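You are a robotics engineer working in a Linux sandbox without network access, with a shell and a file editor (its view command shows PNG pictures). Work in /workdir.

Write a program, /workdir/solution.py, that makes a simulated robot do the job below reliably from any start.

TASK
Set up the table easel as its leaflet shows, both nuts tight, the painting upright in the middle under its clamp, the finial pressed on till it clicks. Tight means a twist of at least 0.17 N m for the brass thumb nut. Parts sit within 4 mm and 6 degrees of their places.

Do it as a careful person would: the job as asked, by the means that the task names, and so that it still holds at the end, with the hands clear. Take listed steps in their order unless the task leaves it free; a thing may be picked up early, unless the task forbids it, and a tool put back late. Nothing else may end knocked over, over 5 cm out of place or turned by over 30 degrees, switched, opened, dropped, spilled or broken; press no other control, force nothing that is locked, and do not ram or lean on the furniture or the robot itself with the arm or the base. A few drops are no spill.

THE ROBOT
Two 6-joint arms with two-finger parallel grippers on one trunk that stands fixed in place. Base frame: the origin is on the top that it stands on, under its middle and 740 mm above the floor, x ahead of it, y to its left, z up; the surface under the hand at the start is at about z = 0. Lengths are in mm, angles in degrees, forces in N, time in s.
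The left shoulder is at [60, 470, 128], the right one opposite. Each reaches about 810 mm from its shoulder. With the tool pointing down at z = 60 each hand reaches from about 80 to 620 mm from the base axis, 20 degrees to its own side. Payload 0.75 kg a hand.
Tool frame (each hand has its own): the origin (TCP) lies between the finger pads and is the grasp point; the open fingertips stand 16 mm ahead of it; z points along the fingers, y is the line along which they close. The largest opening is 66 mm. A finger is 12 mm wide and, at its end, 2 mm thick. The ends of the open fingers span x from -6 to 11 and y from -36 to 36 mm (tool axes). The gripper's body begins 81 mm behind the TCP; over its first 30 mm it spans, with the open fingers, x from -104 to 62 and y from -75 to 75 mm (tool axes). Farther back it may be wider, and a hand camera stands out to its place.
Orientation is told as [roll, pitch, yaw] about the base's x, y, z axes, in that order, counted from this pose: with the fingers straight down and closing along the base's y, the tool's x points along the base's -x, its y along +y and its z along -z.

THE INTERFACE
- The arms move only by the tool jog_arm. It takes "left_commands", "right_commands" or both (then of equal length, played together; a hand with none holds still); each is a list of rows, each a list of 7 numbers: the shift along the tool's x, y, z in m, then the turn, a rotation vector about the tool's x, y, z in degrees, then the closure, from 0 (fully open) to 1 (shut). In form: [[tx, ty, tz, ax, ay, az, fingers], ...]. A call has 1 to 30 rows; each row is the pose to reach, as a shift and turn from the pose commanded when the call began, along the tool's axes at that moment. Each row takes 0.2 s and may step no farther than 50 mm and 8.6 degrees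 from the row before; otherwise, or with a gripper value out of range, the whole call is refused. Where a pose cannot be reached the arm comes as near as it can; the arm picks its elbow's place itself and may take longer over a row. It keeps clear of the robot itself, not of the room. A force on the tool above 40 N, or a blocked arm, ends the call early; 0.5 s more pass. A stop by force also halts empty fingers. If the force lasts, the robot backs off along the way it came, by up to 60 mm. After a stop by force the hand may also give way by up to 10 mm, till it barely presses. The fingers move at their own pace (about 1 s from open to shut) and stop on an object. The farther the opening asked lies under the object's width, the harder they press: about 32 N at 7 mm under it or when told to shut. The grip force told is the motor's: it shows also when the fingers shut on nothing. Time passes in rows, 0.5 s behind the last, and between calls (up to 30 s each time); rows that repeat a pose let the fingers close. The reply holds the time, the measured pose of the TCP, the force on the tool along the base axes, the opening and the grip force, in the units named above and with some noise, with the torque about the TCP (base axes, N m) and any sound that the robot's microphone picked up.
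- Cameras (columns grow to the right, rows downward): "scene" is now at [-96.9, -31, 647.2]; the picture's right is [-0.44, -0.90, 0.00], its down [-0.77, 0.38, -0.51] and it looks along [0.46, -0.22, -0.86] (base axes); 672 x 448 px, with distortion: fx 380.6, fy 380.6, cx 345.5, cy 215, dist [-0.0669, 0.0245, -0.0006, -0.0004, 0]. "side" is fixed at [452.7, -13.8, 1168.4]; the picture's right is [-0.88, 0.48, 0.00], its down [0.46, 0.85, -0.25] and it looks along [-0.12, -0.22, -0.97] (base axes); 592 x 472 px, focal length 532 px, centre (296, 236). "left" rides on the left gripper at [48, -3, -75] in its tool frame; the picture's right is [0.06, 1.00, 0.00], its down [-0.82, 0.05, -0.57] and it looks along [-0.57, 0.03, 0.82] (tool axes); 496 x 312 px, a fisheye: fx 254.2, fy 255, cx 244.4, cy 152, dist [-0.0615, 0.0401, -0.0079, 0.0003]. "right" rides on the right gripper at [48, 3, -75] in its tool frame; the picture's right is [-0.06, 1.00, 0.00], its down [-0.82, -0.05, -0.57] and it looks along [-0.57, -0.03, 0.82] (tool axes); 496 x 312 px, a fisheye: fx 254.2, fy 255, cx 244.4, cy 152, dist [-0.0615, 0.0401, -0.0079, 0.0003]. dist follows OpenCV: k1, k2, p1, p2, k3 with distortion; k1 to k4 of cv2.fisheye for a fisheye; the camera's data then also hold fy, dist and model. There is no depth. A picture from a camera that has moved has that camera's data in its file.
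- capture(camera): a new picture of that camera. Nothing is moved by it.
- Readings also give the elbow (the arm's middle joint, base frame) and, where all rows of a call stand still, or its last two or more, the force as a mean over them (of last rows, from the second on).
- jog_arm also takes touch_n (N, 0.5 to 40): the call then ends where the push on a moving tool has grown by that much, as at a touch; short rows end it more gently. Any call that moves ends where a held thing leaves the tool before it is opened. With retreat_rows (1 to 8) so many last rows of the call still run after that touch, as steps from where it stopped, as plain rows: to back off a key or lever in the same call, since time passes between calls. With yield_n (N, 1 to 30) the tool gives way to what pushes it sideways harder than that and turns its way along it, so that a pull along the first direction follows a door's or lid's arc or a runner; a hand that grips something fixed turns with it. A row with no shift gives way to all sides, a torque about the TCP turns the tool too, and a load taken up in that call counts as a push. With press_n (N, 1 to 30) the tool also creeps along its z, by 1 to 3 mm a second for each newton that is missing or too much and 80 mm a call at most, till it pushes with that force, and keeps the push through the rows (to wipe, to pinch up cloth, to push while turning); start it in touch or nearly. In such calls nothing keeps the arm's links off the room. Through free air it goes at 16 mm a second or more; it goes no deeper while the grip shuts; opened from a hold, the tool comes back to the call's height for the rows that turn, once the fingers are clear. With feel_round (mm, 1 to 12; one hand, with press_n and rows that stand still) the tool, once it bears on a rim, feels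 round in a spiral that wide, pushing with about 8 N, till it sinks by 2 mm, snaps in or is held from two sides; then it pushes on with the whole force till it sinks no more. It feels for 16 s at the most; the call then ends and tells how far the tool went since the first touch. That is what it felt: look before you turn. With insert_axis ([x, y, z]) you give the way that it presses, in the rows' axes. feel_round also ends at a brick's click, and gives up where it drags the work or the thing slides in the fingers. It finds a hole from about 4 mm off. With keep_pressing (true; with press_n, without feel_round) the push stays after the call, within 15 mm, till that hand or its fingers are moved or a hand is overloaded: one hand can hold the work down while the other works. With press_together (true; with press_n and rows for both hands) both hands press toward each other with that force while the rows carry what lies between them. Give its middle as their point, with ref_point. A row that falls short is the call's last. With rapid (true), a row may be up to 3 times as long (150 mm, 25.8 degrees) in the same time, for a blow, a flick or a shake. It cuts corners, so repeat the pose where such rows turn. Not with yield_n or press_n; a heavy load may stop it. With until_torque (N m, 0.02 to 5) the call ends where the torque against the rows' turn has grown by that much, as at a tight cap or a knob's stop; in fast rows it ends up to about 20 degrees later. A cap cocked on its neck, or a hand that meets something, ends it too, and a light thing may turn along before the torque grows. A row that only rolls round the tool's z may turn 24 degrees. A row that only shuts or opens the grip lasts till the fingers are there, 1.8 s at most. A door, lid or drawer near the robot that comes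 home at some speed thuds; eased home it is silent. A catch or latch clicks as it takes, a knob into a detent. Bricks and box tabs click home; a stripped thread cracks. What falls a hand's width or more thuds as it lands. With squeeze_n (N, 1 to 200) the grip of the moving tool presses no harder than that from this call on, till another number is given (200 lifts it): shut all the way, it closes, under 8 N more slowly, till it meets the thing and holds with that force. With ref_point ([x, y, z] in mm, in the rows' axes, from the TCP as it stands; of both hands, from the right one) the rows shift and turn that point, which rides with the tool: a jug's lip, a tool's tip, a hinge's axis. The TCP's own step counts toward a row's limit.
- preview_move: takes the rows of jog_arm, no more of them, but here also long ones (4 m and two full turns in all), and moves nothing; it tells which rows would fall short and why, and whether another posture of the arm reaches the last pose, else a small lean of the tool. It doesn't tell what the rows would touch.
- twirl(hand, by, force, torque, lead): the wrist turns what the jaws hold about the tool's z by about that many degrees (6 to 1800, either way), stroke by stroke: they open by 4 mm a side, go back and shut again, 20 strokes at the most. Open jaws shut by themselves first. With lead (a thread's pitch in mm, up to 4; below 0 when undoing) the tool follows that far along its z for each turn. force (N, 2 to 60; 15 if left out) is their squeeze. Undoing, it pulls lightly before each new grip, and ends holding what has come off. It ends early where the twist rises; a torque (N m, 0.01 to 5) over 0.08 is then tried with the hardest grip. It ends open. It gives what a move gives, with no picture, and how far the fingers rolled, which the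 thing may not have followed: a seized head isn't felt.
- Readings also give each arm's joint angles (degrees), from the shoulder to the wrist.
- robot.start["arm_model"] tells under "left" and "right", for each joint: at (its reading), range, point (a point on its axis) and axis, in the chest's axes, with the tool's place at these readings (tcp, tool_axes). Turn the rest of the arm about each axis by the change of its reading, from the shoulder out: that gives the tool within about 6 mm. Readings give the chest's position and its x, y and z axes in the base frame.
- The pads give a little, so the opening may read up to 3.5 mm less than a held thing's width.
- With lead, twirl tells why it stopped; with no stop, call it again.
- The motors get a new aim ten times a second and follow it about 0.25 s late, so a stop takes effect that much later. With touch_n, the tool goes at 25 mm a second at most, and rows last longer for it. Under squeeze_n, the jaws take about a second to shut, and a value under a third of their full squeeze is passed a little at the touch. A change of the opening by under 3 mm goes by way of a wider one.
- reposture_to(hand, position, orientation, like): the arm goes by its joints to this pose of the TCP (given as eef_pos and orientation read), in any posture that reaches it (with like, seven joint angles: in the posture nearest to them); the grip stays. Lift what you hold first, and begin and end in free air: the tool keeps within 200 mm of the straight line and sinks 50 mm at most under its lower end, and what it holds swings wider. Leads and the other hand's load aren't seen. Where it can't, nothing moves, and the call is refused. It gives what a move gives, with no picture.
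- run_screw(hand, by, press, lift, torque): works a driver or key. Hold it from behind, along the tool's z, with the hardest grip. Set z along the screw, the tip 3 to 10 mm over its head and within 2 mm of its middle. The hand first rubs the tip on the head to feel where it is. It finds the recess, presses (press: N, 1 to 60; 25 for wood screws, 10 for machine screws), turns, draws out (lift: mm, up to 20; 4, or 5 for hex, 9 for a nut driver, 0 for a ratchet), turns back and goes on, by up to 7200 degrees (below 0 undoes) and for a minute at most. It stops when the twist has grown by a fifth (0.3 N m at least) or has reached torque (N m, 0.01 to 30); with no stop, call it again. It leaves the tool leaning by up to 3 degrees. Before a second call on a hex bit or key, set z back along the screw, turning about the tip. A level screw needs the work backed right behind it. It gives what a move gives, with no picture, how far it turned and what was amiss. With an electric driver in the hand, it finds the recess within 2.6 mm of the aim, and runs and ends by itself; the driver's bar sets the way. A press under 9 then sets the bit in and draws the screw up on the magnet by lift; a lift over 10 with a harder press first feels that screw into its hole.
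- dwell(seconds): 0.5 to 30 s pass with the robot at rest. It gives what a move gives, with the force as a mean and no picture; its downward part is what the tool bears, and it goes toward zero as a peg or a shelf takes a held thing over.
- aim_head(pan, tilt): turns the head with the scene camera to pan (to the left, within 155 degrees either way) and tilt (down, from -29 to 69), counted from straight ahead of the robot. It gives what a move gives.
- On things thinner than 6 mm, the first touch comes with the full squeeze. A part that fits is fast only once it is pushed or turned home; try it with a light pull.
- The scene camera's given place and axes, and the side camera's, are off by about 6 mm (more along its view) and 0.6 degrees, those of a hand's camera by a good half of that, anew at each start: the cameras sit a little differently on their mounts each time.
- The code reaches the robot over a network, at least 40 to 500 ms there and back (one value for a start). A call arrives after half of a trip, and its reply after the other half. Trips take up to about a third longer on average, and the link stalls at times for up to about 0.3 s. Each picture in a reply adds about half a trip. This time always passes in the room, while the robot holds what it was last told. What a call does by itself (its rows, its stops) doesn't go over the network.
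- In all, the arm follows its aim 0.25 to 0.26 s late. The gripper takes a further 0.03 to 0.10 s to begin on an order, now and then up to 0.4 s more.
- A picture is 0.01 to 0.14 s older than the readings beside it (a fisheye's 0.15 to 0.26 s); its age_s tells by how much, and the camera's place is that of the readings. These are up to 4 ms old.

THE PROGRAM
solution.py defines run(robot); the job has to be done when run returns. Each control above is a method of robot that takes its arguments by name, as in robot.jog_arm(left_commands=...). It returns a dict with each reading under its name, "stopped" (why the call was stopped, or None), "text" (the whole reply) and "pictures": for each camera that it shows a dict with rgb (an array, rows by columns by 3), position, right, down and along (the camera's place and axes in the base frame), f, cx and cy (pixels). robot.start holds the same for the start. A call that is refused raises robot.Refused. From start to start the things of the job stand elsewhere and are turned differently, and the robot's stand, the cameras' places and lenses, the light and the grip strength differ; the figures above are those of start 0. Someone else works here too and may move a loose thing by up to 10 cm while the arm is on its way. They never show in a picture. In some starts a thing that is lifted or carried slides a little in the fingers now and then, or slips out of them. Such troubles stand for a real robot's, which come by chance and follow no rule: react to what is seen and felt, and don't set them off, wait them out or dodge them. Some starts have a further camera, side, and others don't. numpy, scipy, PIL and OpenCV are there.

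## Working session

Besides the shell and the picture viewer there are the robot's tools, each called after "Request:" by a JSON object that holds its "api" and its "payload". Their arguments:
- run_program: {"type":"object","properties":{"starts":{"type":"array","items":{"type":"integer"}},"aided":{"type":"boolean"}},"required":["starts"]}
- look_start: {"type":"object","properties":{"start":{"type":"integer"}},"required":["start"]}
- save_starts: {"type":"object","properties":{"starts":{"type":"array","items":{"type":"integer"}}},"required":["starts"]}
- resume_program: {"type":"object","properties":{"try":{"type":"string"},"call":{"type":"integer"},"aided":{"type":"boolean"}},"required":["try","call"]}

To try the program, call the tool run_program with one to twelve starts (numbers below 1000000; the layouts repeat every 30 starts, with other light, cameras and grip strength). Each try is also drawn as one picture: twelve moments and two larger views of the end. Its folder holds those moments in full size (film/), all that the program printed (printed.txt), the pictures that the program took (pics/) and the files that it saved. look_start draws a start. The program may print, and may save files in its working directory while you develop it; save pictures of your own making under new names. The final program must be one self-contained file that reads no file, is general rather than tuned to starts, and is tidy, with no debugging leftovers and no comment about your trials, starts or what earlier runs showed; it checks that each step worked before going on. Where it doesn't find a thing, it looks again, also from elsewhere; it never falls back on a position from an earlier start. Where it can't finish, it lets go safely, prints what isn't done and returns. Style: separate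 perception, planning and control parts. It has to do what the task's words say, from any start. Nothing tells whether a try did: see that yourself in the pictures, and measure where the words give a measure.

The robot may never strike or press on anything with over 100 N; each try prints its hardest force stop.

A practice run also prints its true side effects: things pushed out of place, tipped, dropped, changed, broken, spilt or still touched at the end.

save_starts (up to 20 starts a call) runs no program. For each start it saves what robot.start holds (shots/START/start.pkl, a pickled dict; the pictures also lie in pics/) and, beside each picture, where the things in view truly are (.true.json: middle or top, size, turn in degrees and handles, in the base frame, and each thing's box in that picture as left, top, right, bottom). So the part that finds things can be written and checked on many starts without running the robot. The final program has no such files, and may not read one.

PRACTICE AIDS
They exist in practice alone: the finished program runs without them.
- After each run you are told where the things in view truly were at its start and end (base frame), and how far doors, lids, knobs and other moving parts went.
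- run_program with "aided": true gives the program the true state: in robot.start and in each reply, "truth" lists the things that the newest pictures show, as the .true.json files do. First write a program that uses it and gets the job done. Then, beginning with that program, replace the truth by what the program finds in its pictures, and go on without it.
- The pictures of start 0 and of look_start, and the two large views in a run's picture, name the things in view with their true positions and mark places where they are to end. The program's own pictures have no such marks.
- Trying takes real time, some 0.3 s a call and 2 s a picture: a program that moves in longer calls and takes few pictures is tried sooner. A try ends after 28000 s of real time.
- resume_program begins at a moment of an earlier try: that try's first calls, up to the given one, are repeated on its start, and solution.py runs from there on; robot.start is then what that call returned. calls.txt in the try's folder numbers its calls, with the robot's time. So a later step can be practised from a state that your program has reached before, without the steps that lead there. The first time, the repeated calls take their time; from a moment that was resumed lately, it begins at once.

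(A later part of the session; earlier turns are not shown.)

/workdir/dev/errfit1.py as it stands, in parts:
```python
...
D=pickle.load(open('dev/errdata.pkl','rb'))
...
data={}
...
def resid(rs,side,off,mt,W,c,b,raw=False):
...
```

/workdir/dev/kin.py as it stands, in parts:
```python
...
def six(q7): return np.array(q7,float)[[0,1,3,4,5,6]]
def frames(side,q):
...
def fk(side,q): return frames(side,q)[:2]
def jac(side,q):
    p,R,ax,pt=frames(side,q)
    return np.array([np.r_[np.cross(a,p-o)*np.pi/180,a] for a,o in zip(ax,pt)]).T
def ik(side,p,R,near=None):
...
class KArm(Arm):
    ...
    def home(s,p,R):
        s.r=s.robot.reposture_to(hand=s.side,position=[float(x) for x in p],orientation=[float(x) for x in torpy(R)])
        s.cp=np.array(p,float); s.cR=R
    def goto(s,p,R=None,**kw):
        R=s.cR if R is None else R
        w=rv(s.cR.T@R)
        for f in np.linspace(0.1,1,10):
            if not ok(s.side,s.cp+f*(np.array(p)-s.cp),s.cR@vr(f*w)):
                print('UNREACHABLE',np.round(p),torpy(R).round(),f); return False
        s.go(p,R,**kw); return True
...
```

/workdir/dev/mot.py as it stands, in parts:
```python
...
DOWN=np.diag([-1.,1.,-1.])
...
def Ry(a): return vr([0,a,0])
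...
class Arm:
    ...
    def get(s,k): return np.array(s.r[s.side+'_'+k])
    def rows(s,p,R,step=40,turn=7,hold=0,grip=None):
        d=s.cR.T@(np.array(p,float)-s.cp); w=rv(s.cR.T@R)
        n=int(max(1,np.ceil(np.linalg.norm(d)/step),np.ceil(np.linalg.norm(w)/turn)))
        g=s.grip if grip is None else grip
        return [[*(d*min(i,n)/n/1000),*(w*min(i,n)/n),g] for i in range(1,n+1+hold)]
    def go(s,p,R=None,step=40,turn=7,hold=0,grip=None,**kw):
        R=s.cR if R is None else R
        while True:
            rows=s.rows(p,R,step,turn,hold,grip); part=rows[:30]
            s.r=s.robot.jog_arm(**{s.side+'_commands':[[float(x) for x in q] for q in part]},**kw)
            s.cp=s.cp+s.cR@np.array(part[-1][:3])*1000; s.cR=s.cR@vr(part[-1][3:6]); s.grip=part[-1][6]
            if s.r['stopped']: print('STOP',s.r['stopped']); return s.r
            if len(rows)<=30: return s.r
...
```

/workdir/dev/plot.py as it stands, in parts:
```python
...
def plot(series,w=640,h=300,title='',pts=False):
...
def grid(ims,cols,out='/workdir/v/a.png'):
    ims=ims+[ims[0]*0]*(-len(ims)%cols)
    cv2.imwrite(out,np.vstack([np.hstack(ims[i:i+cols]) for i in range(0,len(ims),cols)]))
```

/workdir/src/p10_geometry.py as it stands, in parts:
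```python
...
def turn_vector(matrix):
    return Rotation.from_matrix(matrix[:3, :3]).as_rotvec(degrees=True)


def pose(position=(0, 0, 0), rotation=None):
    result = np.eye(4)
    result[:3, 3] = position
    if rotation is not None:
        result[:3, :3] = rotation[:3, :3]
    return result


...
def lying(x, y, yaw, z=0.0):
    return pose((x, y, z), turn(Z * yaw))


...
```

```bash
cd /workdir && cat > dev/errfit2.py <<'E'
import sys; sys.path.insert(0,'dev')
from errfit1 import *
def solve(s,mode,W0,extra=None):
    def un(x,i): return x[3+12*i:9+12*i],x[9+12*i:15+12*i],W0@lying(*x[:3]),x[27:33]*(mode!='off'),x[33:39]*(mode=='back')
    def f(x): return np.concatenate([resid(data[s,sd],sd,*un(x,i)) for i,sd in enumerate(('right','left'))])
    sig=np.r_[.3,.3,.3,([3]*6+[3,3,3,.5,.5,.5])*2,[1]*6,[.5]*6]
    x=np.zeros(39); r=f(x); J=np.stack([(f(x+0.01*e)-r)/0.01 for e in np.eye(39)],-1); w=np.ones(len(r))
    for it in range(6):
        A=(J*np.sqrt(w)[:,None,None]).reshape(-1,39); b=(r*np.sqrt(w)[:,None]).ravel()
        x=x-np.linalg.solve(A.T@A+np.diag(sig**-2),A.T@b+x/sig**2); r=f(x)
        n=np.sqrt((r**2).mean(1)); w=1/(1+(n/(2*np.median(n)))**4)
    e=resid(data[s,'right'],'right',*un(x,0),raw=True); g=w[:len(e)]>0.3
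    print(s,'med %.2f'%np.median(n),'out',(w<0.3).sum(),'R off',x[3:9].round(1),'mt',x[9:15].round(1),'L off',x[15:21].round(1),'mt',x[21:27].round(1))
    print('     c',x[27:33].round(2),'b',x[33:39].round(2),'res',e[g].std(0).round(2))
    return x,e,g
if __name__=='__main__':
  for mode in ('off','grav','back'):
    print(mode)
    for s in D: solve(s,mode,D[s][0]['W'])
  print(np.array([r['tau'] for r in data[10,'right']]).std(0),np.array([r['tau'] for r in data[10,'right']]).mean(0))
E
time python3 dev/errfit2.py
```

```text
off
23 med 0.70 out 0 R off [-0.8 -0.2  0.1  1.8  0.4  0.7] mt [ 1.8  2.2 -3.4  0.  -0.2 -0.2] L off [ 0.5  0.2  0.  -2.6  0.5 -3.4] mt [ 1.1  1.2 -6.4 -0.1  0.4  0.4]
     c [0. 0. 0. 0. 0. 0.] b [0. 0. 0. 0. 0. 0.] res [0.37 0.46 0.31 0.1  0.09 0.07 0.22 0.17 0.24 0.1  0.1  0.07]
10 med 0.76 out 2 R off [ 0.9  0.2  0.2 -2.6 -0.3  0.9] mt [-0.3  0.2  0.9  0.1 -0.1 -0. ] L off [ 1.   0.4 -0.3 -3.   0.1 -4.9] mt [ 0.3  0.2  6.6 -0.   0.2  0.3]
     c [0. 0. 0. 0. 0. 0.] b [0. 0. 0. 0. 0. 0.] res [0.35 0.64 0.45 0.14 0.09 0.07 0.23 0.24 0.31 0.09 0.14 0.07]
0 med 0.94 out 0 R off [-0.9  0.3 -0.1 -0.6  2.3 -1.9] mt [ 3.4 -0.1  1.  -0.3  0.1 -0.1] L off [ 0.1 -0.2  0.2  0.5 -0.2 -1.8] mt [ 4.   2.7 -4.4 -0.1  0.2  0.1]
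     c [0. 0. 0. 0. 0. 0.] b [0. 0. 0. 0. 0. 0.] res [0.6  0.52 0.42 0.11 0.14 0.07 0.39 0.2  0.46 0.15 0.11 0.07]
5 med 0.59 out 0 R off [-0.2  0.1 -0.1  1.4 -0.4 -1.3] mt [ 0.1 -0.6  2.7  0.2  0.1 -0. ] L off [ 1.1  0.1  0.2 -3.2 -0.8  2.5] mt [ 1.5 -0.1 -6.4 -0.3  0.2  0. ]
     c [0. 0. 0. 0. 0. 0.] b [0. 0. 0. 0. 0. 0.] res [0.42 0.41 0.36 0.11 0.08 0.05 0.22 0.15 0.28 0.08 0.11 0.05]
13 med 0.93 out 2 R off [ 0.1  0.3  0.1 -2.4  1.3 -1.2] mt [ 1.3 -2.2  8.1  0.2  0.1 -0. ] L off [ 0.1 -0.1  0.2  2.7 -3.1 -0. ] mt [ 0.1 -2.   8.6 -0.2  0.2  0.1]
     c [0. 0. 0. 0. 0. 0.] b [0. 0. 0. 0. 0. 0.] res [0.4  0.52 0.56 0.13 0.08 0.08 0.34 0.28 0.45 0.08 0.12 0.08]
17 med 0.72 out 3 R off [-1.1 -0.1  0.4  2.5 -0.2  3.1] mt [ 2.9  1.  -2.5 -0.3 -0.2 -0.1] L off [-0.3 -0.4  0.8  1.2 -1.3 -0.6] mt [ 0.3 -2.2  4.8  0.3 -0.2 -0.1]
     c [0. 0. 0. 0. 0. 0.] b [0. 0. 0. 0. 0. 0.] res [0.49 0.62 0.49 0.14 0.1  0.06 0.2  0.21 0.35 0.1  0.14 0.06]
grav
23 med 0.67 out 0 R off [-0.8 -0.3  0.3  1.7  0.4  0.7] mt [ 1.8  2.1 -3.1  0.1 -0.2 -0.2] L off [ 0.6 -0.   0.2 -2.6  0.5 -3.3] mt [ 1.   1.1 -5.7 -0.1  0.4  0.4]
     c [ 0.    0.02 -0.03  0.18  0.15  0.  ] b [0. 0. 0. 0. 0. 0.] res [0.39 0.49 0.31 0.1  0.1  0.07 0.21 0.18 0.24 0.1  0.1  0.07]
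10 med 0.79 out 2 R off [ 0.9  0.4  0.  -2.7 -0.2  0.9] mt [-0.3  0.   1.2  0.1 -0.1 -0. ] L off [ 1.   0.6 -0.4 -2.9  0.2 -4.9] mt [ 0.5 -0.   6.5 -0.1  0.2  0.3]
     c [ 0.   -0.02  0.01  0.02  0.1   0.  ] b [0. 0. 0. 0. 0. 0.] res [0.35 0.66 0.45 0.14 0.09 0.07 0.23 0.23 0.3  0.1  0.14 0.07]
0 med 0.90 out 0 R off [-0.9  1.  -0.4 -0.6  2.4 -1.9] mt [ 3.4 -0.3  1.  -0.3  0.1 -0.1] L off [-0.1  0.9 -0.1  0.6  0.  -1.8] mt [ 4.3  2.4 -5.9 -0.2  0.2  0.1]
     c [ 0.   -0.1  -0.01 -0.22 -0.07  0.  ] b [0. 0. 0. 0. 0. 0.] res [0.55 0.78 0.3  0.14 0.1  0.07 0.45 0.24 0.28 0.1  0.15 0.07]
5 med 0.56 out 0 R off [-0.2 -0.   0.2  1.3 -0.3 -1.3] mt [ 0.  -0.8  3.2  0.2  0.1 -0. ] L off [ 1.1 -0.1  0.7 -3.2 -0.9  2.5] mt [ 1.2 -0.3 -5.1 -0.1  0.2  0. ]
     c [ 0.    0.   -0.08  0.27  0.29  0.  ] b [0. 0. 0. 0. 0. 0.] res [0.45 0.38 0.32 0.09 0.1  0.05 0.19 0.12 0.26 0.1  0.09 0.05]
13 med 0.94 out 3 R off [ 0.1  0.7 -0.2 -2.4  1.3 -1.2] mt [ 1.3 -2.3  8.2  0.2  0.1 -0. ] L off [-0.   0.5  0.1  2.9 -3.  -0.2] mt [ 0.1 -2.3  7.6 -0.4  0.3  0.2]
     c [ 0.   -0.06  0.01 -0.13  0.02  0.  ] b [0. 0. 0. 0. 0. 0.] res [0.43 0.55 0.45 0.13 0.08 0.08 0.35 0.29 0.35 0.08 0.13 0.08]
17 med 0.75 out 3 R off [-1.1 -0.2  0.7  2.5 -0.2  3.1] mt [ 2.9  1.1 -2.6 -0.3 -0.2 -0.1] L off [-0.3 -0.5  1.1  1.2 -1.3 -0.6] mt [ 0.2 -2.2  4.8  0.3 -0.2 -0.1]
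     c [ 0.    0.01 -0.08 -0.01  0.1   0.  ] b [0. 0. 0. 0. 0. 0.] res [0.5  0.62 0.48 0.14 0.1  0.06 0.19 0.22 0.32 0.1  0.14 0.06]
back
23 med 0.69 out 0 R off [-0.8 -0.3  0.3  1.7  0.4  0.7] mt [ 1.8  2.1 -3.1  0.1 -0.2 -0.2] L off [ 0.6 -0.   0.1 -2.6  0.5 -3.3] mt [ 1.1  1.1 -5.8 -0.1  0.4  0.4]
     c [ 0.    0.02 -0.03  0.18  0.15  0.  ] b [-0.    0.    0.    0.    0.   -0.01] res [0.4  0.49 0.31 0.11 0.1  0.07 0.21 0.17 0.24 0.1  0.1  0.07]
10 med 0.77 out 2 R off [ 0.9  0.4 -0.  -2.7 -0.2  0.9] mt [-0.3  0.   1.2  0.1 -0.1 -0. ] L off [ 1.   0.7 -0.4 -2.9  0.2 -4.9] mt [ 0.5 -0.1  6.4 -0.1  0.2  0.3]
     c [ 0.   -0.02  0.01  0.    0.08  0.  ] b [ 0.01 -0.   -0.    0.01  0.   -0.02] res [0.36 0.67 0.45 0.14 0.09 0.07 0.23 0.22 0.3  0.1  0.14 0.07]
0 med 0.87 out 0 R off [-0.9  1.1 -0.4 -0.6  2.4 -1.9] mt [ 3.4 -0.2  1.  -0.3  0.1 -0.1] L off [-0.1  0.9 -0.1  0.6  0.  -1.9] mt [ 4.3  2.3 -5.9 -0.3  0.2  0.1]
     c [ 0.   -0.1  -0.01 -0.24 -0.11  0.  ] b [-0.    0.01  0.    0.    0.01  0.02] res [0.56 0.79 0.3  0.15 0.1  0.07 0.44 0.24 0.27 0.1  0.15 0.07]
5 med 0.54 out 0 R off [-0.2 -0.1  0.2  1.3 -0.3 -1.3] mt [ 0.1 -0.8  3.3  0.2  0.1 -0. ] L off [ 1.1 -0.1  0.7 -3.3 -0.8  2.6] mt [ 1.2 -0.3 -5.1 -0.1  0.2  0. ]
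     c [ 0.    0.   -0.08  0.28  0.3   0.  ] b [ 0.    0.   -0.01 -0.   -0.   -0.  ] res [0.45 0.38 0.32 0.09 0.1  0.05 0.19 0.12 0.26 0.1  0.09 0.05]
13 med 0.90 out 3 R off [ 0.1  0.8 -0.2 -2.4  1.3 -1.2] mt [ 1.3 -2.3  8.2  0.1  0.1 -0. ] L off [-0.   0.6  0.1  2.9 -3.  -0.2] mt [ 0.1 -2.4  7.5 -0.4  0.3  0.2]
     c [ 0.   -0.06  0.02 -0.11  0.01  0.  ] b [-0.   -0.    0.01 -0.01  0.01 -0.01] res [0.44 0.55 0.45 0.13 0.08 0.08 0.35 0.28 0.35 0.08 0.13 0.08]
17 med 0.74 out 3 R off [-1.1 -0.2  0.7  2.5 -0.2  3.1] mt [ 2.9  1.1 -2.6 -0.3 -0.2 -0.1] L off [-0.3 -0.5  1.2  1.2 -1.3 -0.6] mt [ 0.2 -2.2  4.9  0.3 -0.2 -0.1]
     c [ 0.    0.01 -0.08 -0.05  0.08  0.  ] b [ 0.    0.01 -0.    0.01  0.   -0.01] res [0.5  0.63 0.48 0.14 0.1  0.06 0.19 0.22 0.33 0.1  0.15 0.06]
[0.    1.163 0.181 0.223 0.169 0.   ] [ 0.     5.739  3.845 -0.066 -0.089  0.   ]
real	0m21.323s
user	0m25.396s
sys	0m0.204s
```

```bash
cd /workdir && python3 - <<'E'
import sys; sys.path.insert(0,'dev')
from lib import *
D=pickle.load(open('runs/008_start10/log.pkl','rb'))
s=D['start']
for k,v in s.items():
    if k not in('pictures','truth','text','arm_model'): print(k,v)
p=D['log'][0]['pic']; print({k:v for k,v in p.items() if k!='rgb'})
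print(D['log'][0]['pose'])
D=pickle.load(open('runs/008_start23/log.pkl','rb'))
for e in D['log']:
    if abs(e['q']-e['qc']).max()>4: print(e['side'],e['q'],e['qc'].round(0),e['pose'][0])
import kin as K
print(sorted([(round(K.frames(e['side'],e['q'])[3][2][1]),K.frames(e['side'],e['q'])[3][2].round(),e['q'].round()) for e in D['log']],key=lambda x:x[0])[:3])
E
ls runs/006_start10; cat dev/plot.py
```

```text
stopped None
t 0.0
left_eef_pos [396.0, 469.7, 205.2]
left_orientation [0.0, 0.4, 0.1]
left_force [-0.9, -0.2, 0.1]
left_wrist_torque [-0.01, -0.02, 0.02]
left_opening 66.0
left_grasp_force 0.0
left_joint angles [0.1, -4.0, 0.0, 99.0, 0.0, 85.4, 0.1]
left_elbow [99.4, 469.7, 428.9]
right_eef_pos [396.0, -469.6, 204.4]
right_orientation [-0.1, 0.6, 0.0]
right_force [-0.3, -0.1, -0.2]
right_wrist_torque [0.01, -0.01, 0.01]
right_opening 65.7
right_grasp_force 0.1
right_joint angles [0.1, -3.9, 0.0, 99.1, -0.1, 85.4, 0.1]
right_elbow [98.4, -471.8, 431.0]
chest position [-0.0, -0.0, 127.9]
chest axes [[1.0, 0.0, 0.0], [0.0, 1.0, 0.0], [0.0, 0.0, 1.0]]
head pan, tilt [-19.1, 52.7]
{'position': array([ 275.5, -115.4,  267.3]), 'right': array([ 0.517,  0.842, -0.156]), 'down': array([ 0.831, -0.451,  0.325]), 'along': array([ 0.203, -0.298, -0.933]), 'f': 254.2, 'cx': 244.4, 'cy': 152.0, 'fy': 255.0, 'dist': array([-0.061,  0.04 , -0.008,  0.   ]), 'model': 'fisheye', 'age_s': 0.234}
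(array([ 290.6, -140.9,  184.1]), array([[-0.826,  0.468, -0.313],
       [ 0.489,  0.872,  0.016],
       [ 0.281, -0.14 , -0.95 ]]))
right [ 68.6 -21.1 110.2 -25.4  88.6 -58. ] [ 69. -25. 111. -27.  89. -58.] [ 233.  -263.8  253.8]
right [ 63.8  16.5  91.1 -14.2  90.6 -30.1] [ 64.  12.  93. -15.  90. -30.] [ 266.2 -161.5  123.9]
right [ 58.5   0.1 111.8  18.9  76.1  53.9] [ 58.  -6. 114.  18.  76.  54.] [ 170.9 -169.   128. ]
right [ 55.9  13.5  70.  -12.7 117.8 -42.1] [ 56.   9.  72. -14. 117. -43.] [ 289.8 -199.5  257.9]
right [ 59.7 -21.7 111.5 -11.5  93.8 -20.1] [ 60. -26. 112. -12.  94. -21.] [ 211.5 -289.7  234.5]
right [ 68.5  -5.9  92.3   3.3 105.4  40.7] [ 69. -11.  92.   2. 106.  41.] [ 155.  -199.1  256.2]
right [ 73.4  -5.4 113.1 -18.4  80.8 -37. ] [ 74. -10. 115. -20.  81. -37.] [ 202.6 -208.8  153.2]
right [ 55.4 -17.2 107.8  14.8  90.1  36.6] [ 55. -22. 109.  14.  91.  36.] [ 168.9 -222.   235.9]
right [ 64.8 -11.9 115.3  12.3  78.4  42.5] [ 65. -17. 117.  11.  79.  42.] [ 142.4 -196.6  169.1]
right [ 58.2  12.1  87.8  20.4 101.6  80.1] [ 58.   6.  89.  19. 102.  79.] [ 184.2 -140.4  183.4]
[(-519, array([  41., -519.,  429.]), array([ 69., -21., 110., -25.,  89., -58.])), (-518, array([  32., -518.,  429.]), array([ 60., -22., 112., -12.,  94., -20.])), (-512, array([  16., -512.,  428.]), array([ 43., -23., 115.,  28.,  73.,  85.]))]
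calls.txt
film
film.png
log.pkl
pics
printed.txt
solution.py
import numpy as np,cv2
COL=[(0,0,255),(0,150,0),(255,0,0),(0,160,220),(200,0,200),(160,160,0),(0,0,0)]
def plot(series,w=640,h=300,title='',pts=False):
    im=np.full((h,w,3),255,np.uint8)
    X=np.concatenate([np.asarray(s[0],float) for s in series]);Y=np.concatenate([np.asarray(s[1],float) for s in series])
    x0,x1,y0,y1=X.min(),X.max()+1e-9,Y.min(),Y.max()+1e-9
    f=lambda x,y:(int(50+(x-x0)/(x1-x0)*(w-60)),int(h-20-(y-y0)/(y1-y0)*(h-40)))
    for y in np.linspace(y0,y1,6): cv2.line(im,f(x0,y),f(x1,y),(220,220,220)); cv2.putText(im,'%.2f'%y,(0,f(x0,y)[1]),0,0.4,(0,0,0))
    for x in np.linspace(x0,x1,6): cv2.putText(im,'%.1f'%x,(f(x,y0)[0]-15,h-4),0,0.4,(0,0,0))
    for i,s in enumerate(series):
        P=[f(x,y) for x,y in zip(*s[:2])]
        if not pts: cv2.polylines(im,[np.array(P)],False,COL[i%7],1,cv2.LINE_AA)
        for p in P: cv2.circle(im,p,2,COL[i%7],-1)
    cv2.putText(im,title,(60,14),0,0.5,(0,0,0)); return im
def grid(ims,cols,out='/workdir/v/a.png'):
    ims=ims+[ims[0]*0]*(-len(ims)%cols)
    cv2.imwrite(out,np.vstack([np.hstack(ims[i:i+cols]) for i in range(0,len(ims),cols)]))
```

```bash
cd /workdir && python3 - <<'E'
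import sys; sys.path.insert(0,'dev')
from lib import *
import kin as K
D=pickle.load(open('runs/008_start23/log.pkl','rb'))
for i,e in enumerate(D['log'][:42]):
    print(i,e['q'].round(0),(e['q']-e['qc']).round(1),e['pose'][0],K.frames(e['side'],e['q'])[3][2].round(),e['force'])
E
```

```text
0 [ 54.  22.  71.   7. 117.  39.] [-0.1  0.1  0.5 -0.  -0.  -0.2] [ 260.6 -158.9  192.9] [ 160. -333.  382.] [-3.4 -4.3 -2.2]
1 [55.  6. 95. 15. 91. 84.] [-0.2  1.8  0.  -0.1  0.3 -0.3] [ 214.7 -156.2  176.7] [ 111. -397.  421.] [3.9 4.1 1.3]
2 [ 66.  36.  36.   2. 110. 167.] [-0.2  0.2  1.3 -0.  -0.6 -0.5] [256.8  -7.5 230.2] [ 150. -265.  336.] [-4.1 -8.5 -4.8]
3 [ 57.  -5.  92.   9.  77. 132.] [ 0.2  1.7  0.  -0.3 -0.   0.5] [ 249.  -129.9  255. ] [  79. -441.  432.] [2.1 3.3 2.9]
4 [ 63.  -5. 105.  -1.  67. 122.] [-0.4  1.  -0.2  0.3  0.1 -0.3] [ 233.5 -139.8  183.8] [  75. -441.  432.] [2.1 1.9 1.4]
5 [ 50.  -1. 104.  15.  94.  20.] [ 0.   0.4  0.6 -0.  -0.2  0.2] [ 208.2 -215.4  180.1] [  94. -430.  429.] [-2.4 -2.5 -1.7]
6 [ 50.  -2. 103.  15.  94.  19.] [-0.3 -0.1  0.1 -0.3 -0.4 -0.4] [ 211.8 -214.6  184.2] [  92. -432.  430.] [1.  0.3 0.9]
7 [ 51.  20.  81.  13. 105.  41.] [ 0.   0.2  0.7  0.2 -0.3  0. ] [ 256.  -160.5  153.7] [ 161. -345.  388.] [-3.8 -4.9 -2.5]
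8 [55.  5. 88. 17. 90. 72.] [-0.   2.1 -0.3  0.1  0.2 -0.3] [ 224.7 -129.4  214.8] [ 108. -401.  422.] [3.8 3.4 2.4]
9 [ 79. -19. 114.  -6.  81.  70.] [-0.6  1.3  0.3  0.5 -0.2 -0.5] [ 130.4 -206.9  208.1] [  52. -511.  431.] [0.3 4.  1.5]
10 [ 35.   8.  87.  33.  95. 107.] [ 0.1 -0.1  1.3 -0.4 -0.6 -0.7] [ 298.4 -169.6  226.7] [ 142. -413.  417.] [-4.5 -3.3 -2.3]
11 [ 43. -23. 115.  28.  73.  85.] [-0.6  1.4 -0.2  0.4  0.5 -0.4] [ 208.3 -205.2  245.7] [  16. -512.  428.] [4.1 2.2 2.1]
12 [ 74.   3. 100.  -7.  90.  52.] [-0.2  0.1  0.7  0.1 -0.1 -0.1] [ 171.3 -169.2  164. ] [  80. -399.  425.] [-0.3 -4.3 -2.7]
13 [ 74.   5. 100.  -7.  91.  51.] [-0.   1.9  0.6  0.3  0.4 -0.4] [ 169.3 -169.1  154.6] [  82. -390.  422.] [ 0.3 -1.2 -2.1]
14 [ 50.  26.  51.  29. 111.  97.] [ 0.1  0.6  0.  -0.5  0.2 -0.1] [277.1 -70.  260. ] [ 180. -327.  370.] [-5.6 -6.2 -4.2]
15 [ 47.  -9.  98.  10. 106. -11.] [ 0.4  1.4  0.1  0.1 -0.2  0.4] [ 213.1 -261.1  248.2] [  68. -462.  434.] [2.2 2.4 1.3]
16 [ 56.  12.  86.  -6. 111. -45.] [-0.  -0.   1.3  0.1 -0.4  0.4] [ 257.8 -217.8  197.1] [ 127. -373.  410.] [-2.3 -4.6 -1.7]
17 [ 53. -12.  98. -12. 101. -52.] [0.5 1.4 0.4 0.  0.1 0.5] [ 255.6 -277.7  262.4] [  58. -473.  434.] [1.6 3.  2.1]
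18 [ 53.  20.  58. -16. 123. -50.] [-0.1  0.4  0.8  0.  -0.4 -0.2] [ 322.5 -196.9  273.7] [ 154. -345.  391.] [-3.7 -5.8 -4.6]
19 [56. 22. 80. 10. 98. 60.] [-0.2  2.2 -0.4 -0.   0.5 -0.3] [ 251.3 -122.   136.2] [ 154. -329.  383.] [3.2 3.7 0.1]
20 [ 71. -10.  93.   2.  78. 144.] [-0.4  1.6  0.2  0.3  0.5 -0.5] [ 172.2 -120.8  282.7] [  61. -466.  434.] [ 1.9  2.4 -0.5]
21 [ 72. -14. 102.   7.  90.  52.] [-0.1  1.4 -0.1 -0.1 -0.1  0.2] [ 128.5 -188.1  241.1] [  56. -482.  434.] [1.6 3.9 1.4]
22 [ 68.  -8. 100. -18.  94. -52.] [ 0.3  1.8 -0.3  0.3  0.2  0.2] [ 230.5 -222.5  236.3] [  66. -456.  433.] [2.7 4.6 1.5]
23 [ 70.  10.  77. -11. 123.  12.] [ 0.3  0.4  0.6 -0.2 -0.2 -0.1] [ 199.3 -190.7  258.8] [  99. -367.  413.] [-0.8 -5.8 -2.8]
24 [ 89. -18. 104. -26. 111. -24.] [-0.3  1.3 -0.1  0.3  0.1  0.2] [ 143.4 -267.   280.2] [  60. -504.  432.] [0.  4.1 2.2]
25 [ 65.   4.  95. -15.  91. -54.] [-0.1 -0.   0.7 -0.   0.5 -0.2] [ 251.4 -181.6  186. ] [  94. -398.  423.] [-1.7 -3.4 -1.2]
26 [ 65.   4.  95. -15.  90. -54.] [-0.4 -0.2  0.2 -0.1 -0.5 -0.1] [ 255.6 -178.1  189.2] [  93. -399.  424.] [0.3 0.3 1.9]
27 [ 69. -21. 110. -25.  89. -58.] [-0.8  4.  -0.5  1.4 -0.4  0.1] [ 233.  -263.8  253.8] [  41. -519.  429.] [-0.5 -1.6 -1.3]
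28 [ 64.  16.  91. -14.  91. -30.] [ 0.2  4.1 -1.7  1.1  0.3  0.3] [ 266.2 -161.5  123.9] [ 123. -342.  399.] [-1.9 -4.7 -1.6]
29 [ 58.   0. 112.  19.  76.  54.] [ 0.   5.7 -2.   0.7 -0.1  0.3] [ 170.9 -169.   128. ] [  91. -419.  428.] [2.1 3.3 1.3]
30 [ 56.  14.  70. -13. 118. -42.] [-0.3  4.1 -1.8  1.   0.5  0.8] [ 289.8 -199.5  257.9] [ 132. -364.  406.] [-2.8 -4.5 -3.5]
31 [ 60. -22. 112. -12.  94. -20.] [ 0.1  4.7 -0.6  0.9 -0.5  0.9] [ 211.5 -289.7  234.5] [  32. -518.  429.] [2.3 3.5 1.4]
32 [ 68.  -7.  92.   3. 106.  40.] [-1.1  3.5 -0.6  1.  -0.5 -0.4] [ 156.  -201.   263.7] [  68. -449.  433.] [-1.3 -3.7 -2.5]
33 [ 68.  -6.  92.   3. 105.  41.] [-0.8  4.6 -0.2  1.1 -0.6 -0.2] [ 155.  -199.1  256.2] [  70. -444.  433.] [ 0.6  0.2 -2.6]
34 [ 73.  -5. 113. -18.  81. -37.] [-0.7  4.8 -1.8  1.4  0.1  0.1] [ 202.6 -208.8  153.2] [  69. -440.  432.] [2.  3.6 0.9]
35 [ 55. -17. 108.  15.  90.  37.] [ 0.4  4.6 -0.7  0.4 -0.9  0.4] [ 168.9 -222.   235.9] [  42. -496.  432.] [2.4 3.2 1.5]
36 [57. -1. 97. 16. 79. 82.] [-0.2  3.5 -0.7  0.6 -0.2  0.5] [ 217.  -130.2  203.1] [  91. -423.  429.] [-1.6 -2.8 -0.9]
37 [ 56.   1. 108.   8.  68. 105.] [ 0.5  3.5 -1.   0.7 -0.5  0.9] [ 241.8 -161.2  126.9] [  97. -415.  427.] [-0.1 -0.1  1.9]
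38 [ 65. -12. 115.  12.  78.  42.] [-0.6  4.9 -1.4  0.9 -1.   0.4] [ 142.4 -196.6  169.1] [  58. -473.  434.] [2.2 4.  1. ]
39 [ 58.  10.  88.  20. 102.  80.] [-0.1  3.7 -1.4  0.6 -0.1  0.2] [ 183.1 -142.4  196. ] [ 118. -375.  413.] [-2.5 -4.  -1.8]
40 [ 58.  12.  88.  20. 102.  80.] [-0.3  5.7 -1.1  1.  -0.3  0.6] [ 184.2 -140.4  183.4] [ 124. -367.  409.] [ 0.2 -0.4 -3.2]
41 [ 66.  25.  56.   9.  95. -12.] [-0.  -0.6  1.8 -0.2 -0.1 -0. ] [233.    8.3 226.9] [134. 306. 375.] [-2.5  6.5 -3.8]
```

View /workdir/runs/008_start23/film.png

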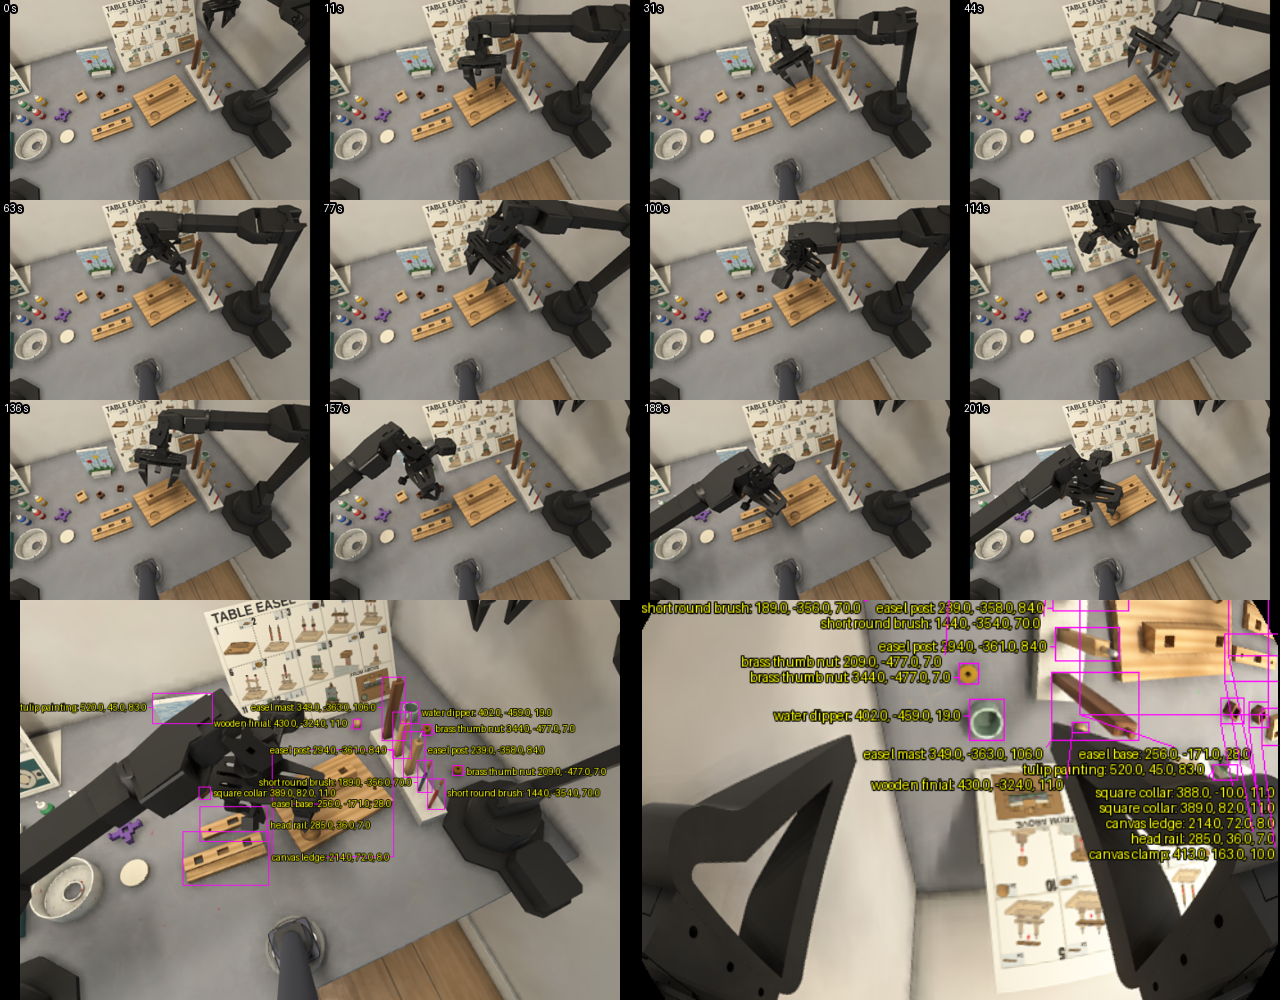

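```bash
cd /workdir && cat > solution.py <<'E'
import sys; sys.path.insert(0,'/workdir/dev')
from kin import *
import os,pickle
def run(robot):
    a=KArm(robot,'right')
    p,_=a.pose(); a.home([p[0],p[1],330],DOWN)
    R0=Ry(10)@DOWN; p0=np.array([300,-190,230.])
    a.goto([300,-190,330],R0); a.goto(p0,R0,hold=1); q0=ik('right',p0,R0)
    log=[]
    def rec(tag): log.append(dict(tag=tag,t=a.r['t'],qc=ik('right',a.cp,a.cR),pose=a.pose(),q=six(a.get('joint angles')),force=a.get('force'),torque=a.get('wrist_torque')))
    def to(dq,tag): a.go(*fk('right',q0+dq)); rec(tag)
    def wait(n,tag,s=1):
        for i in range(n): a.r=robot.dwell(seconds=s); rec(tag)
    sc=np.array([1,2.,1.5,1,1,1])
    for x in np.r_[np.arange(0,1.5,.06),np.arange(1.5,-1.5,-.06),np.arange(-1.5,1,.06)]: to(x*sc,'ramp')
    wait(10,'wait',2)
    for x in np.r_[np.arange(1,3,.25),np.arange(3,-2,-.25),np.arange(-2,1,.25)]: to(x*sc,'ramp2')
    for x in (3,5,3,1,-1,-3,-1,1): to(x*sc,'step'); wait(2,'step',.5)
    for x in (0.5,0): to(x*sc,'back'); wait(6,'back',2)
    for amp in (.3,.45,.6,.6,.6,.75,.75,.75,-.6,-.6,-.6,-.75,-.75,-.75):
        p,R=fk('right',q0+amp*sc); rows=a.rows(p,R)+[[0,0,0,0,0,0,0]]
        a.r=robot.jog_arm(right_commands=[[float(x) for x in r] for r in rows]); rec('pulse%.2f'%amp)
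    pickle.dump(log,open('log.pkl','wb'))
E
```

```text
(no output)
```

Request:
{"api": "run_program", "payload": {"starts": [10,0]}}

```text
start 10: the program ran to its end; ended at 226 s after 222 calls; force stops 0; side effects: none; picture: runs/009_start10/film.png
truly, at the start (base frame, mm): easel base middle [333.0, -156.0, 28.0], turned -88.0 degrees; easel post middle [237.0, -355.0, 84.0], turned -83.0 degrees; square collar middle [455.0, -37.0, 11.0], turned -103.0 degrees; easel post middle [292.0, -348.0, 84.0], turned -83.0 degrees; square collar middle [355.0, 75.0, 11.0], turned -82.0 degrees; canvas ledge middle [113.0, -43.0, 8.0], turned -87.0 degrees; head rail middle [266.0, 72.0, 7.0], turned -120.0 degrees; easel mast middle [346.0, -342.0, 106.0], turned -83.0 degrees; tulip painting middle [520.0, 58.0, 83.0], turned -79.0 degrees; canvas clamp middle [375.0, 167.0, 10.0], turned -56.0 degrees; water dipper middle [441.0, -429.0, 19.0], turned -88.0 degrees; short round brush middle [143.0, -366.0, 70.0], turned -83.0 degrees; short round brush middle [188.0, -360.0, 70.0], turned -83.0 degrees; brass thumb nut middle [236.0, -463.0, 7.0], turned -12.0 degrees; brass thumb nut middle [298.0, -475.0, 7.0], turned 13.0 degrees; wooden finial middle [426.0, -319.0, 11.0], turned 0.0 degrees
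truly, at the end (base frame, mm): easel base middle [333.0, -156.0, 28.0], turned -88.0 degrees; easel post middle [237.0, -355.0, 84.0], turned -83.0 degrees; square collar middle [455.0, -37.0, 11.0], turned -103.0 degrees; easel post middle [292.0, -348.0, 84.0], turned -83.0 degrees; square collar middle [355.0, 75.0, 11.0], turned -82.0 degrees; canvas ledge middle [113.0, -43.0, 8.0], turned -87.0 degrees; head rail middle [266.0, 72.0, 7.0], turned -120.0 degrees; easel mast middle [346.0, -342.0, 106.0], turned -83.0 degrees; tulip painting middle [520.0, 58.0, 83.0], turned -79.0 degrees; canvas clamp middle [375.0, 167.0, 10.0], turned -56.0 degrees; water dipper middle [441.0, -429.0, 19.0], turned -88.0 degrees; short round brush middle [143.0, -366.0, 70.0], turned -83.0 degrees; short round brush middle [188.0, -360.0, 70.0], turned -83.0 degrees; brass thumb nut middle [236.0, -463.0, 7.0], turned -12.0 degrees; brass thumb nut middle [298.0, -475.0, 7.0], turned 13.0 degrees; wooden finial middle [426.0, -319.0, 11.0], turned 0.0 degrees

start 0: the program ran to its end; ended at 226 s after 222 calls; force stops 0; side effects: none; picture: runs/009_start0/film.png
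truly, at the start (base frame, mm): easel base middle [280.0, -221.0, 28.0], turned -81.0 degrees; easel post middle [304.0, -411.0, 84.0], turned -86.0 degrees; square collar middle [406.0, -51.0, 11.0], turned -67.0 degrees; easel post middle [359.0, -407.0, 84.0], turned -86.0 degrees; square collar middle [286.0, -63.0, 11.0], turned -126.0 degrees; canvas ledge middle [177.0, 40.0, 8.0], turned -60.0 degrees; head rail middle [302.0, 51.0, 7.0], turned -75.0 degrees; easel mast middle [414.0, -403.0, 106.0], turned -86.0 degrees; tulip painting middle [491.0, -48.0, 83.0], turned -124.0 degrees; canvas clamp middle [427.0, 70.0, 10.0], turned -82.0 degrees; water dipper middle [405.0, -535.0, 19.0], turned -84.0 degrees; short round brush middle [209.0, -418.0, 70.0], turned -86.0 degrees; short round brush middle [254.0, -414.0, 70.0], turned -86.0 degrees; brass thumb nut middle [325.0, -536.0, 7.0], turned 5.0 degrees; brass thumb nut middle [217.0, -507.0, 7.0], turned -15.0 degrees; wooden finial middle [341.0, -493.0, 11.0], turned 0.0 degrees
truly, at the end (base frame, mm): easel base middle [280.0, -221.0, 28.0], turned -81.0 degrees; easel post middle [304.0, -411.0, 84.0], turned -86.0 degrees; square collar middle [406.0, -51.0, 11.0], turned -67.0 degrees; easel post middle [359.0, -407.0, 84.0], turned -86.0 degrees; square collar middle [286.0, -63.0, 11.0], turned -126.0 degrees; canvas ledge middle [177.0, 40.0, 8.0], turned -60.0 degrees; head rail middle [302.0, 51.0, 7.0], turned -75.0 degrees; easel mast middle [414.0, -403.0, 106.0], turned -86.0 degrees; tulip painting middle [491.0, -48.0, 83.0], turned -124.0 degrees; canvas clamp middle [427.0, 70.0, 10.0], turned -82.0 degrees; water dipper middle [405.0, -535.0, 19.0], turned -84.0 degrees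; short round brush middle [209.0, -418.0, 70.0], turned -86.0 degrees; short round brush middle [254.0, -414.0, 70.0], turned -86.0 degrees; brass thumb nut middle [325.0, -536.0, 7.0], turned 5.0 degrees; brass thumb nut middle [217.0, -507.0, 7.0], turned -15.0 degrees; wooden finial middle [341.0, -493.0, 11.0], turned 0.0 degrees
```

```bash
cd /workdir && cat > dev/fr.py <<'E'
import sys; sys.path.insert(0,'dev')
from lib import *
import kin as K
def fuse(side,p,R,q):
    q0=q.copy()
    pp,RR=K.fk(side,q0); J=K.jac(side,q0); e=np.r_[p-pp,turn_vector(R@RR.T)]; W=np.diag(1/np.r_[[.08]*3,[.1]*3]**2)
    return q0+np.linalg.solve(J.T@W@J+np.eye(6)/.07**2,J.T@W@e)
def load(run):
    L=pickle.load(open(f'runs/{run}/log.pkl','rb'))
    for e in L: e['qm']=fuse('right',*e['pose'],e['q'])
    return L
if __name__=='__main__':
    L=load(sys.argv[1]); q0=L[0]['qc']; a,b=int(sys.argv[2]),int(sys.argv[3]); L=L[a:b]
    t=[e['t'] for e in L]
    grid([plot([(t,[e['qc'][j]-q0[j] for e in L]),(t,[e['qm'][j]-q0[j] for e in L])],w=700,h=330,title='j%d'%j) for j in range(6)],2)
    print(q0, np.std([e['qm']-e['q'] for e in L],0),np.mean([e['qm']-e['q'] for e in L],0))
E
python3 dev/fr.py 009_start10 0 128
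```

```text
[45.55   6.341 82.307  7.197 98.326 46.159] [0.031 0.03  0.03  0.019 0.024 0.013] [-0.008  0.005  0.003 -0.012 -0.011  0.012]
```

View /workdir/v/a.png

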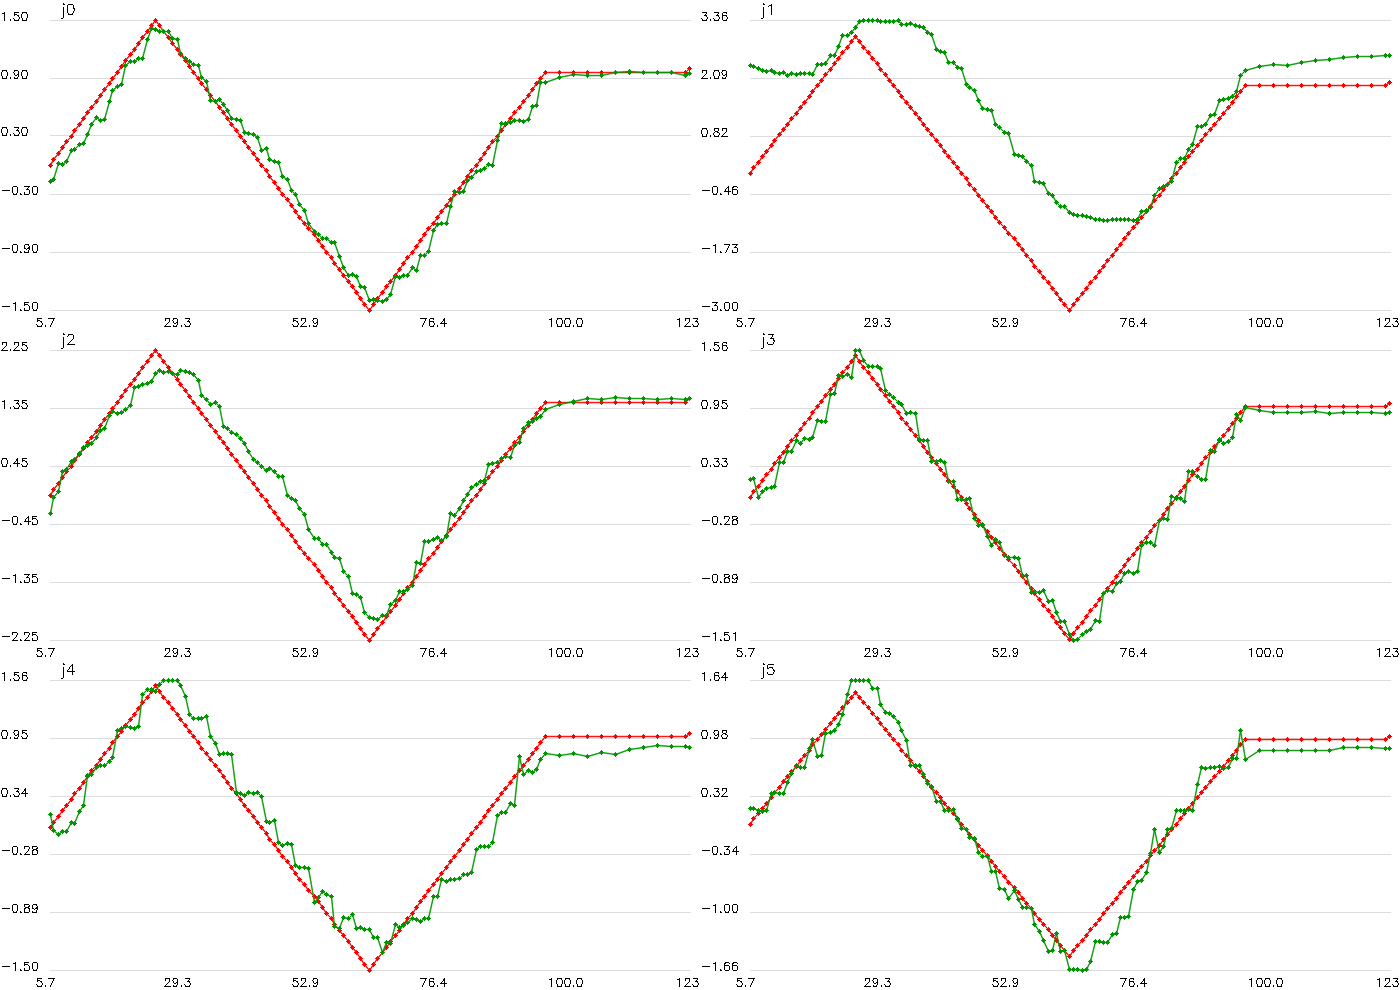

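```bash
cd /workdir && python3 dev/fr.py 009_start0 125 222
```

```text
[45.55   6.341 82.307  7.197 98.326 46.159] [0.029 0.031 0.028 0.019 0.023 0.014] [-0.002  0.006 -0.001 -0.007 -0.014  0.015]
```

View /workdir/v/a.png

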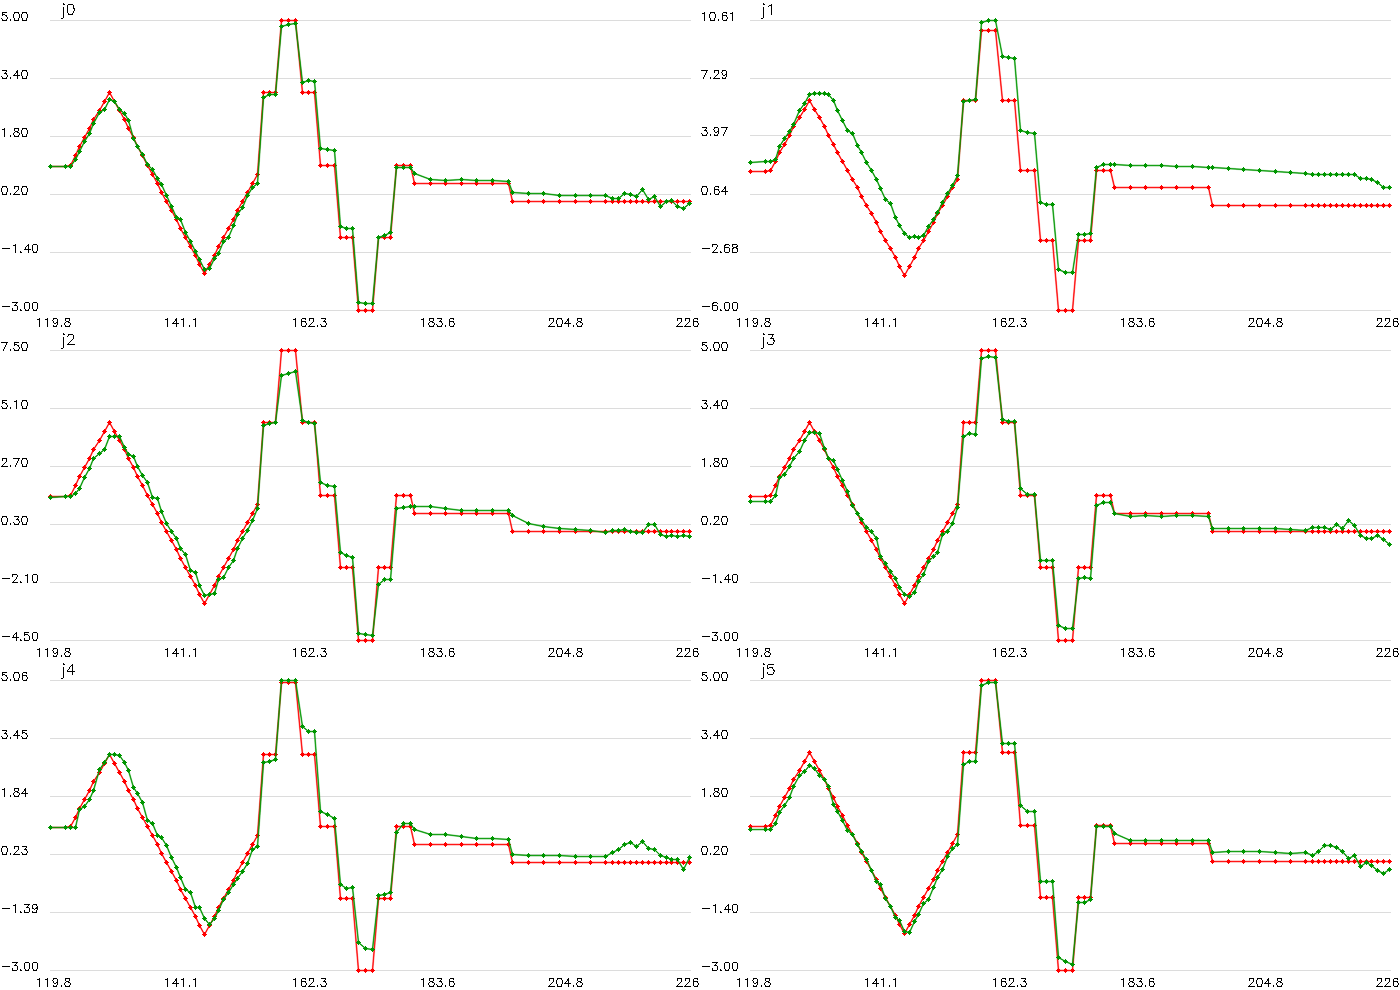

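```bash
cd /workdir && cat > solution.py <<'E'
import sys; sys.path.insert(0,'/workdir/dev')
from kin import *
import os,pickle
def run(robot):
    a=KArm(robot,'right')
    p,_=a.pose(); a.home([p[0],p[1],330],DOWN)
    R0=DOWN; p0=np.array([420,-250,200.])
    a.goto([420,-250,330],R0); a.goto(p0,R0,hold=1)
    log=[]
    def rec(tag): log.append(dict(tag=tag,t=a.r['t'],qc=ik('right',a.cp,a.cR),cp=a.cp,pose=a.pose(),q=six(a.get('joint angles')),force=a.get('force'),torque=a.get('wrist_torque'),text=a.r['text']))
    def jog(rows,tag,**kw):
        a.r=robot.jog_arm(right_commands=[[float(x) for x in r] for r in rows],**kw); rec(tag)
    a.r=robot.dwell(seconds=10); rec('d')
    for i in range(15): jog([[0]*7],'zero')
    for i in range(15): jog([[(-1)**i*1e-5]+[0]*6],'tiny')
    for i in range(10): jog([[0]*7]*6,'zero6')
    for i in range(10): jog([[(-1)**i*1e-4]+[0]*6]*6,'tiny6')
    for i in range(12):
        a.go(a.cp+[0,0,20],step=20); a.go(a.cp-[0,0,20],step=20,hold=1); rec('fast')
    for i in range(12):
        a.go(a.cp+[0,0,20],step=20); a.go(a.cp-[0,0,20],step=2); rec('slow')
    a.go(a.cp,grip=1,hold=5); a.go([420,-250,45],step=20,hold=1); rec('low')
    def down(mm,step,tag,**kw):
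        n=int(mm/step); jog([[0,0,step*(i+1)/1000,0,0,0,1] for i in range(n)],tag,**kw)
        print(tag,a.r['stopped'],'|',a.r['text'][:300].split('\n')[0],a.pose()[0],a.get('force'))
    def still(tag,n=2,**kw):
        jog([[0,0,0,0,0,0,1]]*n,tag,**kw); print(tag,a.r['stopped'],'|',a.r['text'][:400].split('\n')[0],a.r['t'],a.pose()[0],a.get('force'))
    def up(mm):
        jog([[0,0,-mm/1000,0,0,0,1]]*2,'up'); print('up',a.pose()[0],a.get('force'))
    print(a.pose()[0])
    down(40,2,'touch3',touch_n=3); still('s'); up(20); down(2,2,'d2'); down(8,2,'d8')
    down(40,2,'touch6',touch_n=6); still('s'); up(10)
    still('press5',10,press_n=5); still('s'); up(10); down(4,2,'d4')
    still('feel',10,press_n=8,feel_round=3); still('s'); up(20)
    print(a.r['text'])
    pickle.dump(log,open('log.pkl','wb'))
E
```

```text
(no output)
```

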